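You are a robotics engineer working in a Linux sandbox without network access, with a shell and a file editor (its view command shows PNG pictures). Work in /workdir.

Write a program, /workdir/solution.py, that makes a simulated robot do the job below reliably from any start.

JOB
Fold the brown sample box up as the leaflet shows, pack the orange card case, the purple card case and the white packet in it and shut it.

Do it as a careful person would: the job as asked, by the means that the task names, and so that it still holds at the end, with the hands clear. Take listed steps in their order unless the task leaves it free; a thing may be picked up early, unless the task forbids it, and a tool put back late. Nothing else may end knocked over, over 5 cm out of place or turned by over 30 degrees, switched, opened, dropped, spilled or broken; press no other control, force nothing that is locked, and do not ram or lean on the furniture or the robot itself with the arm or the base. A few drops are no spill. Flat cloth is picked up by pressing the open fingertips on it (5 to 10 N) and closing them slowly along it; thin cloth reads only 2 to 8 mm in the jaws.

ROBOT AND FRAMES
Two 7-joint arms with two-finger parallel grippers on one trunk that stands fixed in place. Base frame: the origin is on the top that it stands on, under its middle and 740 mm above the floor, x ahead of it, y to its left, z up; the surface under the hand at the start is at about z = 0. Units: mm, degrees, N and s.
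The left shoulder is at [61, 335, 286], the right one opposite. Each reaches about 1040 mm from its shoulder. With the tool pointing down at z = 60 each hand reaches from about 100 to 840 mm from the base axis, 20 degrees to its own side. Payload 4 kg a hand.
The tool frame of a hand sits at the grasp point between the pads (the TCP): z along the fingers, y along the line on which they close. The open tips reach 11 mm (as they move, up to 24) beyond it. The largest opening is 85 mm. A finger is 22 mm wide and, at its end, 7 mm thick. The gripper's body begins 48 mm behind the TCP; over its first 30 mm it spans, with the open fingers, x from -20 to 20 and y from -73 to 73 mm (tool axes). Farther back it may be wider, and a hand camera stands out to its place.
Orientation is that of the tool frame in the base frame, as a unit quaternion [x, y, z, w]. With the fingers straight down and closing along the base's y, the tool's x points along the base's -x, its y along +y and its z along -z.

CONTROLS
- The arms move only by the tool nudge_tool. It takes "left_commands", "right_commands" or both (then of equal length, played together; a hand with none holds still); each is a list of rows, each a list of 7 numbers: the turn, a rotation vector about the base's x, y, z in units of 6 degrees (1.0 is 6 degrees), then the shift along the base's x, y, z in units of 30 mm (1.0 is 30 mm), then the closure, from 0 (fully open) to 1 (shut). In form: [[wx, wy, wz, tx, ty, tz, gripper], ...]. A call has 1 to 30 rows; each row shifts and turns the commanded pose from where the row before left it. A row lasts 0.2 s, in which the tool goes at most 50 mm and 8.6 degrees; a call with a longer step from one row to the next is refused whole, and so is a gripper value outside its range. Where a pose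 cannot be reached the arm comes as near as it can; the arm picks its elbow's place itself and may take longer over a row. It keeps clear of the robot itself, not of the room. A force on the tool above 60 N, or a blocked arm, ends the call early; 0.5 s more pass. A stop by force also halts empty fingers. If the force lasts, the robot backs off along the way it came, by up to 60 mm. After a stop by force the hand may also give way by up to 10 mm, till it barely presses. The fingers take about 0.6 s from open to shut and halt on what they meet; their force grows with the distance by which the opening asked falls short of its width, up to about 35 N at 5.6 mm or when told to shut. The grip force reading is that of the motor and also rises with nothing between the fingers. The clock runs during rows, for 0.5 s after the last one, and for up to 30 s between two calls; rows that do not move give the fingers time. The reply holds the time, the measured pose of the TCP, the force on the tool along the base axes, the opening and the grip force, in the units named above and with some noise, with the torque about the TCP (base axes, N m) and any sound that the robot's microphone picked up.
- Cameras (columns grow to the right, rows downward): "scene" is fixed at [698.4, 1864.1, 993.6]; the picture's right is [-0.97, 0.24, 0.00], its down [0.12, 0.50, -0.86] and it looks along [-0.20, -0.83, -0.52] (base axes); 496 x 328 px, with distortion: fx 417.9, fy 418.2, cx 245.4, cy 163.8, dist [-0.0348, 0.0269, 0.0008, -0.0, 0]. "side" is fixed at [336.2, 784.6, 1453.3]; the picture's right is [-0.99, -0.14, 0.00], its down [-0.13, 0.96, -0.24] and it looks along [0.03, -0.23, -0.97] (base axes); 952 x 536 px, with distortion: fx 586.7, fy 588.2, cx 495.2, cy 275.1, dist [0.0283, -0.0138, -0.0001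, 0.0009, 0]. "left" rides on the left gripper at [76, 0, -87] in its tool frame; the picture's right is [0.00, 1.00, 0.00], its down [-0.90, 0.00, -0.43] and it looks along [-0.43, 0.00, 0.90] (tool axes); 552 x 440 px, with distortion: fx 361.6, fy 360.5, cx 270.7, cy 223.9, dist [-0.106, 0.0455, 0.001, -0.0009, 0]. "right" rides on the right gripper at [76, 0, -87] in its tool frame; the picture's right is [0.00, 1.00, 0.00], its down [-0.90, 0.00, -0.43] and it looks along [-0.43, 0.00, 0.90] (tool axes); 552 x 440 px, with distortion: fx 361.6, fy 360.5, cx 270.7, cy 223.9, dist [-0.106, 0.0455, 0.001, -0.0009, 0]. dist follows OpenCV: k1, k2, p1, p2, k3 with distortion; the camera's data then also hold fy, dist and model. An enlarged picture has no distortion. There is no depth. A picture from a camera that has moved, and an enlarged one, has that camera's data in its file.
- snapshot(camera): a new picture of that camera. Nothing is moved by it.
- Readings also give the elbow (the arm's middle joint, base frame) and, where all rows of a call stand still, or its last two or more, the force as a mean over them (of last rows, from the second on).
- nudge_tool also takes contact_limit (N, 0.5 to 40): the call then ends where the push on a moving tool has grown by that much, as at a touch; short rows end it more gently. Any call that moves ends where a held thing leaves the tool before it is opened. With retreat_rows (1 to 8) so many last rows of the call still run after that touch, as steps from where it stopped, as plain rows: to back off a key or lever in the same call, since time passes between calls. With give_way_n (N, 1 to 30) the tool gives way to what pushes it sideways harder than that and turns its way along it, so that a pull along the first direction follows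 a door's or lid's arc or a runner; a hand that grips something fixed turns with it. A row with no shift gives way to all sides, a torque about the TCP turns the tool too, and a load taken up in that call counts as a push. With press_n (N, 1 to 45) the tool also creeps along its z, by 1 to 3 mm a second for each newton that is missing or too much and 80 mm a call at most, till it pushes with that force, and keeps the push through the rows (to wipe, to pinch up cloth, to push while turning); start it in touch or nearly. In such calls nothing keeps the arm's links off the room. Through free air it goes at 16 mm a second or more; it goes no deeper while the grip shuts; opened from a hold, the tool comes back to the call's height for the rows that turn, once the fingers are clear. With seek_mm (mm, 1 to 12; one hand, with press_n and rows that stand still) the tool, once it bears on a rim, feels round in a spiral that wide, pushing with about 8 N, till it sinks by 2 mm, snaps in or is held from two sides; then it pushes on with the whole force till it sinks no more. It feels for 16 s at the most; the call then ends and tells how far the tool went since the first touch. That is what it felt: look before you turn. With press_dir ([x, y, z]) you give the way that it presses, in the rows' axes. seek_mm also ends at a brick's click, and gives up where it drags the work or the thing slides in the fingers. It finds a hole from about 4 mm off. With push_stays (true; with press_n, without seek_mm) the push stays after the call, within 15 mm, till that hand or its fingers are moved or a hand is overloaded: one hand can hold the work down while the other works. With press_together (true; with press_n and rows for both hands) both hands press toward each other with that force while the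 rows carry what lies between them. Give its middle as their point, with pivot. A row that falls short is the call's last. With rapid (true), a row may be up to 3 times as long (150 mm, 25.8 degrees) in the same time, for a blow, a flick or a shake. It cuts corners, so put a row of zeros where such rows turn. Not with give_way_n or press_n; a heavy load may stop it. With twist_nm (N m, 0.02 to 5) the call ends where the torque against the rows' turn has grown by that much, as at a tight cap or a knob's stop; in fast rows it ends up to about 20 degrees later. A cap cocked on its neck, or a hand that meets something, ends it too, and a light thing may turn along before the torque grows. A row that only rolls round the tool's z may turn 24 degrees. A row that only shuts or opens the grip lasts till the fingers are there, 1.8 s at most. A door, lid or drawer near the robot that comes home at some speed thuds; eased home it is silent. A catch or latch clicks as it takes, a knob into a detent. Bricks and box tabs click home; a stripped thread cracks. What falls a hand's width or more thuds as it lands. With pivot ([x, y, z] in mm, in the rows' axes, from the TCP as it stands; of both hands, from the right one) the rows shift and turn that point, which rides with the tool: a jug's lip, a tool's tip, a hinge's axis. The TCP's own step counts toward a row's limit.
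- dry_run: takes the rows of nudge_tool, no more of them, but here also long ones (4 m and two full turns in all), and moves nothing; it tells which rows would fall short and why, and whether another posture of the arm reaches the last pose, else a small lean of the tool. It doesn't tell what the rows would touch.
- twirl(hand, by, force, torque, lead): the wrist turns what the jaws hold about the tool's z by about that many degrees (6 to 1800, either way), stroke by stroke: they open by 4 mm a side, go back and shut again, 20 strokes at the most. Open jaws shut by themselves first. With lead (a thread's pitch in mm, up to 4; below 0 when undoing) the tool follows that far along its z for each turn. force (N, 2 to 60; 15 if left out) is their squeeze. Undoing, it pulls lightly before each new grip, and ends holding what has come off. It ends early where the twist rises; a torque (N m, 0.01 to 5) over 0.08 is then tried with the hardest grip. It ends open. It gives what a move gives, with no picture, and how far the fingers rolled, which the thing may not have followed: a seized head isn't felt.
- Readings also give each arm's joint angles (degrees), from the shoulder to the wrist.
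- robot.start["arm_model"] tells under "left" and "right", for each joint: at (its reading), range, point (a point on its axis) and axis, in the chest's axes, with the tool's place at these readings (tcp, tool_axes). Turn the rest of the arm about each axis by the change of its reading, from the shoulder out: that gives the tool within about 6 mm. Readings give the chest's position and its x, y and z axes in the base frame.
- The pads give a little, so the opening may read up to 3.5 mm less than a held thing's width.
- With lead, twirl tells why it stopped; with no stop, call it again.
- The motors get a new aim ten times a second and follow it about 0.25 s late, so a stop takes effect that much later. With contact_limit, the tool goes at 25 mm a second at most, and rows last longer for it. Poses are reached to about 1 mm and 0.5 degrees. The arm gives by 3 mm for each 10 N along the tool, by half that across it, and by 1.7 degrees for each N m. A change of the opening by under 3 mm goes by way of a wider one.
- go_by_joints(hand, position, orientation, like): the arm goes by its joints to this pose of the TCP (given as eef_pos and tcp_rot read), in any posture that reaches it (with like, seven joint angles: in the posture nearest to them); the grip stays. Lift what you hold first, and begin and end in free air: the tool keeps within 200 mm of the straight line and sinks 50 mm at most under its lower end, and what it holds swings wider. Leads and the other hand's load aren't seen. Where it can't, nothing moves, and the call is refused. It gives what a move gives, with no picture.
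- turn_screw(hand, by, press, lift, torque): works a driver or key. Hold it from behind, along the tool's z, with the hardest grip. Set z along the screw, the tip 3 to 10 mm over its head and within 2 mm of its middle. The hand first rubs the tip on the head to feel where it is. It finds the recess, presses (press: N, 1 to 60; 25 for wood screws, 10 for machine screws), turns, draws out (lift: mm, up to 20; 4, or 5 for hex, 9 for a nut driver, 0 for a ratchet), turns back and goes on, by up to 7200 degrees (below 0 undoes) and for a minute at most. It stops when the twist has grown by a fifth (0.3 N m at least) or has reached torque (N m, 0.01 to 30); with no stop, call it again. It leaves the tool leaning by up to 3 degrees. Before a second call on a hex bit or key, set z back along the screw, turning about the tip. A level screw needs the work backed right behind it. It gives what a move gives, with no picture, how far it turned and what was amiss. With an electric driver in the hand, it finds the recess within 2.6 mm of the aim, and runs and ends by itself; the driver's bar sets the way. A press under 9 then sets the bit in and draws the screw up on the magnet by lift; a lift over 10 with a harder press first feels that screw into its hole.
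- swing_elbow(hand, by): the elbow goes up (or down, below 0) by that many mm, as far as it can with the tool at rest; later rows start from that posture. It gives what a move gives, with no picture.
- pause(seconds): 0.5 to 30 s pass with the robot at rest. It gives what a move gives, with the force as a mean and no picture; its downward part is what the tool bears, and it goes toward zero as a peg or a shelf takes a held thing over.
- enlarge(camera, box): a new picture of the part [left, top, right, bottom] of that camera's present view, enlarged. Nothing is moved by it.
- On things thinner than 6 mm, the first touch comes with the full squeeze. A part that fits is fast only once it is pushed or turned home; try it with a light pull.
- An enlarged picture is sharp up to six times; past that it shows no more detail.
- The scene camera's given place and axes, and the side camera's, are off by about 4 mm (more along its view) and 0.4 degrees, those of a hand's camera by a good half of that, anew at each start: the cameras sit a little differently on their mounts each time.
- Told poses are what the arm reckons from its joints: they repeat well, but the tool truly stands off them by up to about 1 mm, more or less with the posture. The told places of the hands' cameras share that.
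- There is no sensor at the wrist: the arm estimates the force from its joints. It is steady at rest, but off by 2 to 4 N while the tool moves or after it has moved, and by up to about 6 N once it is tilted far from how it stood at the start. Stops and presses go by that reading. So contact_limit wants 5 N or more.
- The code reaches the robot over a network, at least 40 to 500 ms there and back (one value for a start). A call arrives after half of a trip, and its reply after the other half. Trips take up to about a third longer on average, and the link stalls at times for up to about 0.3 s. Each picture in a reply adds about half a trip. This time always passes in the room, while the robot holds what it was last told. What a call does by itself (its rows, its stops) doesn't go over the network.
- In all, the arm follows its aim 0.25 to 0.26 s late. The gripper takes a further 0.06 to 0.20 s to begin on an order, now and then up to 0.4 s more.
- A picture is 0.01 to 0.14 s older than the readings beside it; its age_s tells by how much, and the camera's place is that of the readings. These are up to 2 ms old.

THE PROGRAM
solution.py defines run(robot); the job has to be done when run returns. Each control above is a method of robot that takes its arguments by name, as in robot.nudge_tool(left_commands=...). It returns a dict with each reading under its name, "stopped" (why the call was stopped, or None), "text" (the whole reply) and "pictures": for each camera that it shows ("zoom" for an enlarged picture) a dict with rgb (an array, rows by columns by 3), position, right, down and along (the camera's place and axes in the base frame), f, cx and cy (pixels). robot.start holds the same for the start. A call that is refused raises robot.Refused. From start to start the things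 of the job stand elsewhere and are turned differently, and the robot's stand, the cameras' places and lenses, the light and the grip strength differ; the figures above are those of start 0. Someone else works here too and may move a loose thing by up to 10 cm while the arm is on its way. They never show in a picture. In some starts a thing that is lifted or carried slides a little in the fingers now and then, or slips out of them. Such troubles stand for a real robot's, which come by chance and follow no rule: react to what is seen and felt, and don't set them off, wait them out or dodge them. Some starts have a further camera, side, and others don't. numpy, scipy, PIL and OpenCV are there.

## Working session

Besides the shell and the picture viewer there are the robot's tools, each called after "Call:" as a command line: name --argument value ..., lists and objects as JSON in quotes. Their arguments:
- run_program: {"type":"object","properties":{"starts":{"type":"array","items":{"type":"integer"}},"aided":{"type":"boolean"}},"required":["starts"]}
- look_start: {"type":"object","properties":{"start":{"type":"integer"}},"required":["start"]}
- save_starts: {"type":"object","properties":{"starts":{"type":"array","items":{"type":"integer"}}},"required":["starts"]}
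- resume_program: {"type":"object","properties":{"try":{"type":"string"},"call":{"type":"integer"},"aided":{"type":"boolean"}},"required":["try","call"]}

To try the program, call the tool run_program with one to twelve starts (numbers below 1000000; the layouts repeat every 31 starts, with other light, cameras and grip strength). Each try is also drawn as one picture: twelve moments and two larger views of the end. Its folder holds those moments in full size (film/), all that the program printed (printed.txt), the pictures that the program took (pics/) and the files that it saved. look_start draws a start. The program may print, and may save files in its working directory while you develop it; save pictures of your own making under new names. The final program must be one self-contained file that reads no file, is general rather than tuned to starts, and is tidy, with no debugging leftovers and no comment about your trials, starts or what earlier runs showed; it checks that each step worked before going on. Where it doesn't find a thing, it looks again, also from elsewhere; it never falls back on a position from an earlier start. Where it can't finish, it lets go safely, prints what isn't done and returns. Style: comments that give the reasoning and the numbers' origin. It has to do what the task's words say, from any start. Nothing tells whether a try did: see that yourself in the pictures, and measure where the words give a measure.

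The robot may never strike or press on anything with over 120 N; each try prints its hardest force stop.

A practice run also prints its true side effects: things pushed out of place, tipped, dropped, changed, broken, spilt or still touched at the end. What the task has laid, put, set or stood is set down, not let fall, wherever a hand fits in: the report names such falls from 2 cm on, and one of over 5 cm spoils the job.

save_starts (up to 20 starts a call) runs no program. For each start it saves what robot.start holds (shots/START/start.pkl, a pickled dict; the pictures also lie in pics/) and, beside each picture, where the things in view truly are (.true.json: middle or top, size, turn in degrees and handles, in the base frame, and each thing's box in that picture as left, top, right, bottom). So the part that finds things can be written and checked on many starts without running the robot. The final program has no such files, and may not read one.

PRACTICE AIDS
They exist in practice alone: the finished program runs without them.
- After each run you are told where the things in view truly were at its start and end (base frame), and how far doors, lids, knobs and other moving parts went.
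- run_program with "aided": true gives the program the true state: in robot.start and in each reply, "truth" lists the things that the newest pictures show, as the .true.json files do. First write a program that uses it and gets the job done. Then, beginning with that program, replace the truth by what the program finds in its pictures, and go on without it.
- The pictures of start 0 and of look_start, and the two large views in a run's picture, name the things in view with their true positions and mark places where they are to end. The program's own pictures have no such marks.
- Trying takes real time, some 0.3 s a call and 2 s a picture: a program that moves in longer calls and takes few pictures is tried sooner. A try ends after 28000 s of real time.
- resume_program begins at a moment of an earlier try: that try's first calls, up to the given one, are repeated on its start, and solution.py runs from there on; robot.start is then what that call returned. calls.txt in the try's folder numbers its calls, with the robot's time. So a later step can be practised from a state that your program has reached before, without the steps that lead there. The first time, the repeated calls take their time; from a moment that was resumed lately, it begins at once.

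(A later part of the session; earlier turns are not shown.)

Call:
run_program --starts '[429,408,426,431]'

```text
start 429: the program ran to its end; ended at 574 s after 409 calls; force stops 0; side effects: none; picture: runs/112_start429/film.png
truly, at the start (base frame, mm): brown sample box middle [218.0, 77.0, 2.0], turned 172.0 degrees; orange card case middle [474.0, -4.0, 9.0], turned -36.0 degrees; brown sample box inside top [218.0, 75.0, 3.0], turned 172.0 degrees; purple card case middle [364.0, -264.0, 9.0], turned -152.0 degrees; white packet middle [483.0, -217.0, 10.0], turned -101.0 degrees; brown sample box left front ear middle [374.0, 152.0, 2.0], turned to -0.0 degrees (shut 90.0, open 0.0); brown sample box left side middle [361.0, 56.0, 2.0], turned to 0.0 degrees (shut 90.0, open 0.0); brown sample box left back ear middle [347.0, -36.0, 2.0], turned to 0.0 degrees (shut 90.0, open 0.0); brown sample box front wall middle [231.0, 170.0, 2.0], turned to -0.0 degrees (shut 90.0, open 0.0); brown sample box wall top middle [235.0, 196.0, 2.0], turned to -0.0 degrees (shut 90.0, open 0.0); brown sample box inner wall middle [239.0, 221.0, 2.0], turned to -0.0 degrees (shut 90.0, open 0.0); brown sample box left lid wing middle [324.0, -127.0, 2.0], turned to 0.0 degrees (shut 90.0, open 0.0); brown sample box back wall middle [204.0, -16.0, 2.0], turned to -0.0 degrees (shut 90.0, open 0.0); brown sample box lid middle [191.0, -104.0, 2.0], turned to -0.0 degrees (shut 90.0, open 0.0); brown sample box lid flap middle [179.0, -188.0, 2.0], turned to 0.0 degrees (shut 90.0, open 0.0)
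truly, at the end (base frame, mm): brown sample box middle [431.0, -50.0, 2.0], turned -178.0 degrees; orange card case middle [493.0, -50.0, 12.0], turned 2.0 degrees; brown sample box inside top [431.0, -52.0, 3.0], turned -178.0 degrees; purple card case middle [368.0, -55.0, 12.0], turned 2.0 degrees; white packet middle [430.0, -58.0, 13.0], turned 3.0 degrees; brown sample box wall top middle [428.0, 18.0, 47.0], turned to 86.7 degrees (shut 90.0, open 0.0); brown sample box lid flap middle [428.0, 10.0, 28.0], turned to 85.7 degrees (shut 90.0, open 0.0); brown sample box inner wall middle [428.0, 15.0, 25.0], turned to 93.3 degrees (shut 90.0, open 0.0); brown sample box front wall middle [428.0, 21.0, 24.0], turned to 89.4 degrees (shut 90.0, open 0.0); brown sample box lid middle [431.0, -58.0, 47.0], turned to 92.8 degrees (shut 90.0, open 0.0); brown sample box back wall middle [434.0, -123.0, 24.0], turned to 87.1 degrees (shut 90.0, open 0.0); brown sample box right front ear middle [335.0, 14.0, 25.0], turned to 89.6 degrees (shut 90.0, open 0.0); brown sample box left front ear middle [521.0, 22.0, 24.0], turned to 89.6 degrees (shut 90.0, open 0.0); brown sample box left back ear middle [530.0, -115.0, 24.0], turned to 89.3 degrees (shut 90.0, open 0.0); brown sample box right back ear middle [338.0, -123.0, 24.0], turned to 89.3 degrees (shut 90.0, open 0.0); brown sample box right lid wing middle [314.0, -60.0, 30.0], turned to 87.9 degrees (shut 90.0, open 0.0)
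truly, parts that move: brown sample box left front ear turns from 90 (shut) to 0 (open) degrees: -0 at the start, -25.8 to 109.6 on the way, 89.6 at the end; brown sample box left side turns from 90 (shut) to 0 (open) degrees: 0 at the start, 0 to 146.4 on the way, 89.4 at the end; brown sample box left back ear turns from 90 (shut) to 0 (open) degrees: 0 at the start, -25.8 to 120.1 on the way, 89.3 at the end; brown sample box front wall turns from 90 (shut) to 0 (open) degrees: -0 at the start, -0.6 to 90.6 on the way, 89.4 at the end; brown sample box wall top turns from 90 (shut) to 0 (open) degrees: -0 at the start, -0 to 86.7 on the way, 86.7 at the end; brown sample box inner wall turns from 90 (shut) to 0 (open) degrees: -0 at the start, -0 to 106.6 on the way, 93.3 at the end; brown sample box left lid wing turns from 90 (shut) to 0 (open) degrees: 0 at the start, 0 to 88.1 on the way, 87.6 at the end; brown sample box back wall turns from 90 (shut) to 0 (open) degrees: -0 at the start, -0.7 to 90.6 on the way, 87.1 at the end
The box is folded, packed and shut.

start 408: the program ran to its end; ended at 631 s after 454 calls; force stops 0; side effects: none; picture: runs/112_start408/film.png
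truly, at the start (base frame, mm): brown sample box middle [264.0, -9.0, 2.0], turned 161.0 degrees; orange card case middle [485.0, -215.0, 9.0], turned -167.0 degrees; brown sample box inside top [264.0, -11.0, 3.0], turned 161.0 degrees; purple card case middle [315.0, -380.0, 9.0], turned -173.0 degrees; white packet middle [197.0, -522.0, 10.0], turned 26.0 degrees; brown sample box left side middle [400.0, -56.0, 2.0], turned to 0.0 degrees (shut 90.0, open 0.0); brown sample box left front ear middle [432.0, 36.0, 2.0], turned to -0.0 degrees (shut 90.0, open 0.0); brown sample box left back ear middle [370.0, -144.0, 2.0], turned to 0.0 degrees (shut 90.0, open 0.0); brown sample box left lid wing middle [330.0, -229.0, 2.0], turned to 0.0 degrees (shut 90.0, open 0.0); brown sample box front wall middle [295.0, 80.0, 2.0], turned to -0.0 degrees (shut 90.0, open 0.0); brown sample box wall top middle [303.0, 105.0, 2.0], turned to -0.0 degrees (shut 90.0, open 0.0); brown sample box inner wall middle [311.0, 129.0, 2.0], turned to -0.0 degrees (shut 90.0, open 0.0); brown sample box back wall middle [234.0, -98.0, 2.0], turned to -0.0 degrees (shut 90.0, open 0.0); brown sample box lid flap middle [177.0, -262.0, 2.0], turned to 0.0 degrees (shut 90.0, open 0.0)
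truly, at the end (base frame, mm): brown sample box middle [414.0, -152.0, 2.0], turned 82.0 degrees; orange card case middle [422.0, -89.0, 12.0], turned -98.0 degrees; brown sample box inside top [413.0, -152.0, 3.0], turned 82.0 degrees; purple card case middle [402.0, -214.0, 12.0], turned -98.0 degrees; white packet middle [409.0, -153.0, 13.0], turned 82.0 degrees; brown sample box wall top middle [482.0, -162.0, 47.0], turned to 88.5 degrees (shut 90.0, open 0.0); brown sample box lid flap middle [474.0, -161.0, 28.0], turned to 85.2 degrees (shut 90.0, open 0.0); brown sample box inner wall middle [479.0, -162.0, 25.0], turned to 91.8 degrees (shut 90.0, open 0.0); brown sample box front wall middle [485.0, -163.0, 24.0], turned to 89.4 degrees (shut 90.0, open 0.0); brown sample box lid middle [407.0, -151.0, 46.0], turned to 93.0 degrees (shut 90.0, open 0.0); brown sample box back wall middle [342.0, -141.0, 24.0], turned to 87.2 degrees (shut 90.0, open 0.0); brown sample box right front ear middle [496.0, -70.0, 24.0], turned to 89.6 degrees (shut 90.0, open 0.0); brown sample box left front ear middle [468.0, -254.0, 24.0], turned to 89.6 degrees (shut 90.0, open 0.0); brown sample box right back ear middle [361.0, -47.0, 24.0], turned to 89.3 degrees (shut 90.0, open 0.0); brown sample box left back ear middle [332.0, -237.0, 24.0], turned to 89.4 degrees (shut 90.0, open 0.0); brown sample box right lid wing middle [427.0, -35.0, 29.0], turned to 87.6 degrees (shut 90.0, open 0.0)
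truly, parts that move: brown sample box left side turns from 90 (shut) to 0 (open) degrees: 0 at the start, 0 to 147.4 on the way, 89.7 at the end; brown sample box left front ear turns from 90 (shut) to 0 (open) degrees: -0 at the start, -33.3 to 142.7 on the way, 89.6 at the end; brown sample box left back ear turns from 90 (shut) to 0 (open) degrees: 0 at the start, -33.3 to 153.6 on the way, 89.4 at the end; brown sample box left lid wing turns from 90 (shut) to 0 (open) degrees: 0 at the start, 0 to 88.2 on the way, 87.6 at the end; brown sample box front wall turns from 90 (shut) to 0 (open) degrees: -0 at the start, -0 to 90.6 on the way, 89.4 at the end; brown sample box wall top turns from 90 (shut) to 0 (open) degrees: -0 at the start, -0 to 88.5 on the way, 88.5 at the end; brown sample box inner wall turns from 90 (shut) to 0 (open) degrees: -0 at the start, -0 to 105.7 on the way, 91.8 at the end; brown sample box back wall turns from 90 (shut) to 0 (open) degrees: -0 at the start, -0.2 to 90.6 on the way, 87.2 at the end
The box is folded, packed and shut.

start 426: the program ran to its end; ended at 675 s after 417 calls; force stops 0; side effects: none; picture: runs/112_start426/film.png
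truly, at the start (base frame, mm): brown sample box middle [251.0, -15.0, 2.0], turned 117.0 degrees; orange card case middle [395.0, -396.0, 9.0], turned -160.0 degrees; brown sample box inside top [249.0, -15.0, 3.0], turned 117.0 degrees; purple card case middle [296.0, -271.0, 9.0], turned -81.0 degrees; white packet middle [190.0, -434.0, 10.0], turned -133.0 degrees; brown sample box left front ear middle [403.0, -98.0, 2.0], turned to -0.0 degrees (shut 90.0, open 0.0); brown sample box front wall middle [334.0, 29.0, 2.0], turned to -0.0 degrees (shut 90.0, open 0.0); brown sample box wall top middle [357.0, 41.0, 2.0], turned to -0.0 degrees (shut 90.0, open 0.0); brown sample box inner wall middle [380.0, 53.0, 2.0], turned to -0.0 degrees (shut 90.0, open 0.0); brown sample box left side middle [317.0, -142.0, 2.0], turned to 0.0 degrees (shut 90.0, open 0.0); brown sample box left back ear middle [234.0, -185.0, 2.0], turned to 0.0 degrees (shut 90.0, open 0.0); brown sample box back wall middle [167.0, -58.0, 2.0], turned to -0.0 degrees (shut 90.0, open 0.0); brown sample box right front ear middle [270.0, 158.0, 2.0], turned to -0.0 degrees (shut 90.0, open 0.0); brown sample box right side middle [184.0, 113.0, 2.0], turned to 0.0 degrees (shut 90.0, open 0.0); brown sample box left lid wing middle [147.0, -219.0, 2.0], turned to 0.0 degrees (shut 90.0, open 0.0); brown sample box right back ear middle [101.0, 70.0, 2.0], turned to 0.0 degrees (shut 90.0, open 0.0)
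truly, at the end (base frame, mm): brown sample box middle [526.0, -223.0, 2.0], turned 45.0 degrees; orange card case middle [480.0, -266.0, 12.0], turned -135.0 degrees; brown sample box inside top [525.0, -222.0, 3.0], turned 45.0 degrees; purple card case middle [570.0, -175.0, 12.0], turned -136.0 degrees; white packet middle [522.0, -218.0, 13.0], turned -135.0 degrees; brown sample box wall top middle [574.0, -271.0, 47.0], turned to 88.4 degrees (shut 90.0, open 0.0); brown sample box lid flap middle [569.0, -265.0, 28.0], turned to 85.0 degrees (shut 90.0, open 0.0); brown sample box inner wall middle [572.0, -269.0, 25.0], turned to 92.1 degrees (shut 90.0, open 0.0); brown sample box front wall middle [577.0, -273.0, 24.0], turned to 89.4 degrees (shut 90.0, open 0.0); brown sample box lid middle [521.0, -218.0, 46.0], turned to 93.1 degrees (shut 90.0, open 0.0); brown sample box back wall middle [474.0, -171.0, 24.0], turned to 87.2 degrees (shut 90.0, open 0.0); brown sample box right front ear middle [640.0, -205.0, 24.0], turned to 89.6 degrees (shut 90.0, open 0.0); brown sample box left front ear middle [509.0, -337.0, 24.0], turned to 89.6 degrees (shut 90.0, open 0.0); brown sample box right back ear middle [545.0, -106.0, 24.0], turned to 89.4 degrees (shut 90.0, open 0.0); brown sample box left back ear middle [409.0, -243.0, 24.0], turned to 89.4 degrees (shut 90.0, open 0.0); brown sample box right lid wing middle [606.0, -136.0, 29.0], turned to 87.7 degrees (shut 90.0, open 0.0)
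truly, parts that move: brown sample box left front ear turns from 90 (shut) to 0 (open) degrees: -0 at the start, -33 to 144.8 on the way, 89.6 at the end; brown sample box front wall turns from 90 (shut) to 0 (open) degrees: -0 at the start, -0 to 90.6 on the way, 89.4 at the end; brown sample box wall top turns from 90 (shut) to 0 (open) degrees: -0 at the start, -0 to 88.4 on the way, 88.4 at the end; brown sample box inner wall turns from 90 (shut) to 0 (open) degrees: -0 at the start, -0 to 102.9 on the way, 92.1 at the end; brown sample box left side turns from 90 (shut) to 0 (open) degrees: 0 at the start, 0 to 147.2 on the way, 89.6 at the end; brown sample box left back ear turns from 90 (shut) to 0 (open) degrees: 0 at the start, -33 to 142.1 on the way, 89.4 at the end; brown sample box back wall turns from 90 (shut) to 0 (open) degrees: -0 at the start, -0.2 to 90.6 on the way, 87.2 at the end; brown sample box right front ear turns from 90 (shut) to 0 (open) degrees: -0 at the start, -31.9 to 138.7 on the way, 89.6 at the end
The box is folded, packed and shut.

start 431: the program ran to its end; ended at 751 s after 414 calls; force stops 0; side effects: none; picture: runs/112_start431/film.png
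truly, at the start (base frame, mm): brown sample box middle [239.0, -81.0, 2.0], turned 117.0 degrees; orange card case middle [469.0, -233.0, 9.0], turned -144.0 degrees; brown sample box inside top [238.0, -82.0, 3.0], turned 117.0 degrees; purple card case middle [360.0, -511.0, 9.0], turned -70.0 degrees; white packet middle [311.0, -341.0, 10.0], turned -132.0 degrees; brown sample box inner wall middle [369.0, -15.0, 2.0], turned to -0.0 degrees (shut 90.0, open 0.0); brown sample box left front ear middle [391.0, -165.0, 2.0], turned to -0.0 degrees (shut 90.0, open 0.0); brown sample box wall top middle [346.0, -26.0, 2.0], turned to -0.0 degrees (shut 90.0, open 0.0); brown sample box front wall middle [323.0, -38.0, 2.0], turned to -0.0 degrees (shut 90.0, open 0.0); brown sample box left side middle [305.0, -209.0, 2.0], turned to 0.0 degrees (shut 90.0, open 0.0); brown sample box right front ear middle [260.0, 91.0, 2.0], turned to -0.0 degrees (shut 90.0, open 0.0); brown sample box left back ear middle [221.0, -252.0, 2.0], turned to 0.0 degrees (shut 90.0, open 0.0)
truly, at the end (base frame, mm): brown sample box middle [454.0, -213.0, 2.0], turned 63.0 degrees; orange card case middle [482.0, -156.0, 12.0], turned -117.0 degrees; brown sample box inside top [453.0, -212.0, 3.0], turned 63.0 degrees; purple card case middle [425.0, -268.0, 12.0], turned -116.0 degrees; white packet middle [448.0, -210.0, 13.0], turned -118.0 degrees; brown sample box wall top middle [515.0, -243.0, 47.0], turned to 88.5 degrees (shut 90.0, open 0.0); brown sample box lid flap middle [508.0, -240.0, 28.0], turned to 85.1 degrees (shut 90.0, open 0.0); brown sample box inner wall middle [512.0, -242.0, 25.0], turned to 92.1 degrees (shut 90.0, open 0.0); brown sample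 box front wall middle [518.0, -245.0, 24.0], turned to 89.4 degrees (shut 90.0, open 0.0); brown sample box lid middle [448.0, -209.0, 46.0], turned to 92.9 degrees (shut 90.0, open 0.0); brown sample box back wall middle [389.0, -180.0, 24.0], turned to 87.1 degrees (shut 90.0, open 0.0); brown sample box right front ear middle [557.0, -160.0, 24.0], turned to 89.6 degrees (shut 90.0, open 0.0); brown sample box left front ear middle [473.0, -327.0, 24.0], turned to 89.6 degrees (shut 90.0, open 0.0); brown sample box right back ear middle [436.0, -96.0, 24.0], turned to 89.4 degrees (shut 90.0, open 0.0); brown sample box left back ear middle [350.0, -268.0, 24.0], turned to 89.3 degrees (shut 90.0, open 0.0); brown sample box right lid wing middle [503.0, -105.0, 29.0], turned to 87.6 degrees (shut 90.0, open 0.0)
truly, parts that move: brown sample box inner wall turns from 90 (shut) to 0 (open) degrees: -0 at the start, -0 to 104 on the way, 92.1 at the end; brown sample box left front ear turns from 90 (shut) to 0 (open) degrees: -0 at the start, -33.2 to 142.3 on the way, 89.6 at the end; brown sample box wall top turns from 90 (shut) to 0 (open) degrees: -0 at the start, -0 to 88.5 on the way, 88.5 at the end; brown sample box front wall turns from 90 (shut) to 0 (open) degrees: -0 at the start, -0 to 90.6 on the way, 89.4 at the end; brown sample box left side turns from 90 (shut) to 0 (open) degrees: 0 at the start, 0 to 147 on the way, 89.1 at the end; brown sample box right front ear turns from 90 (shut) to 0 (open) degrees: -0 at the start, -33.7 to 139.4 on the way, 89.6 at the end; brown sample box left back ear turns from 90 (shut) to 0 (open) degrees: 0 at the start, -33.2 to 151.6 on the way, 89.3 at the end; brown sample box right side turns from 90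 (shut) to 0 (open) degrees: 0 at the start, 0 to 146.7 on the way, 89.8 at the end
The box is folded, packed and shut.
```

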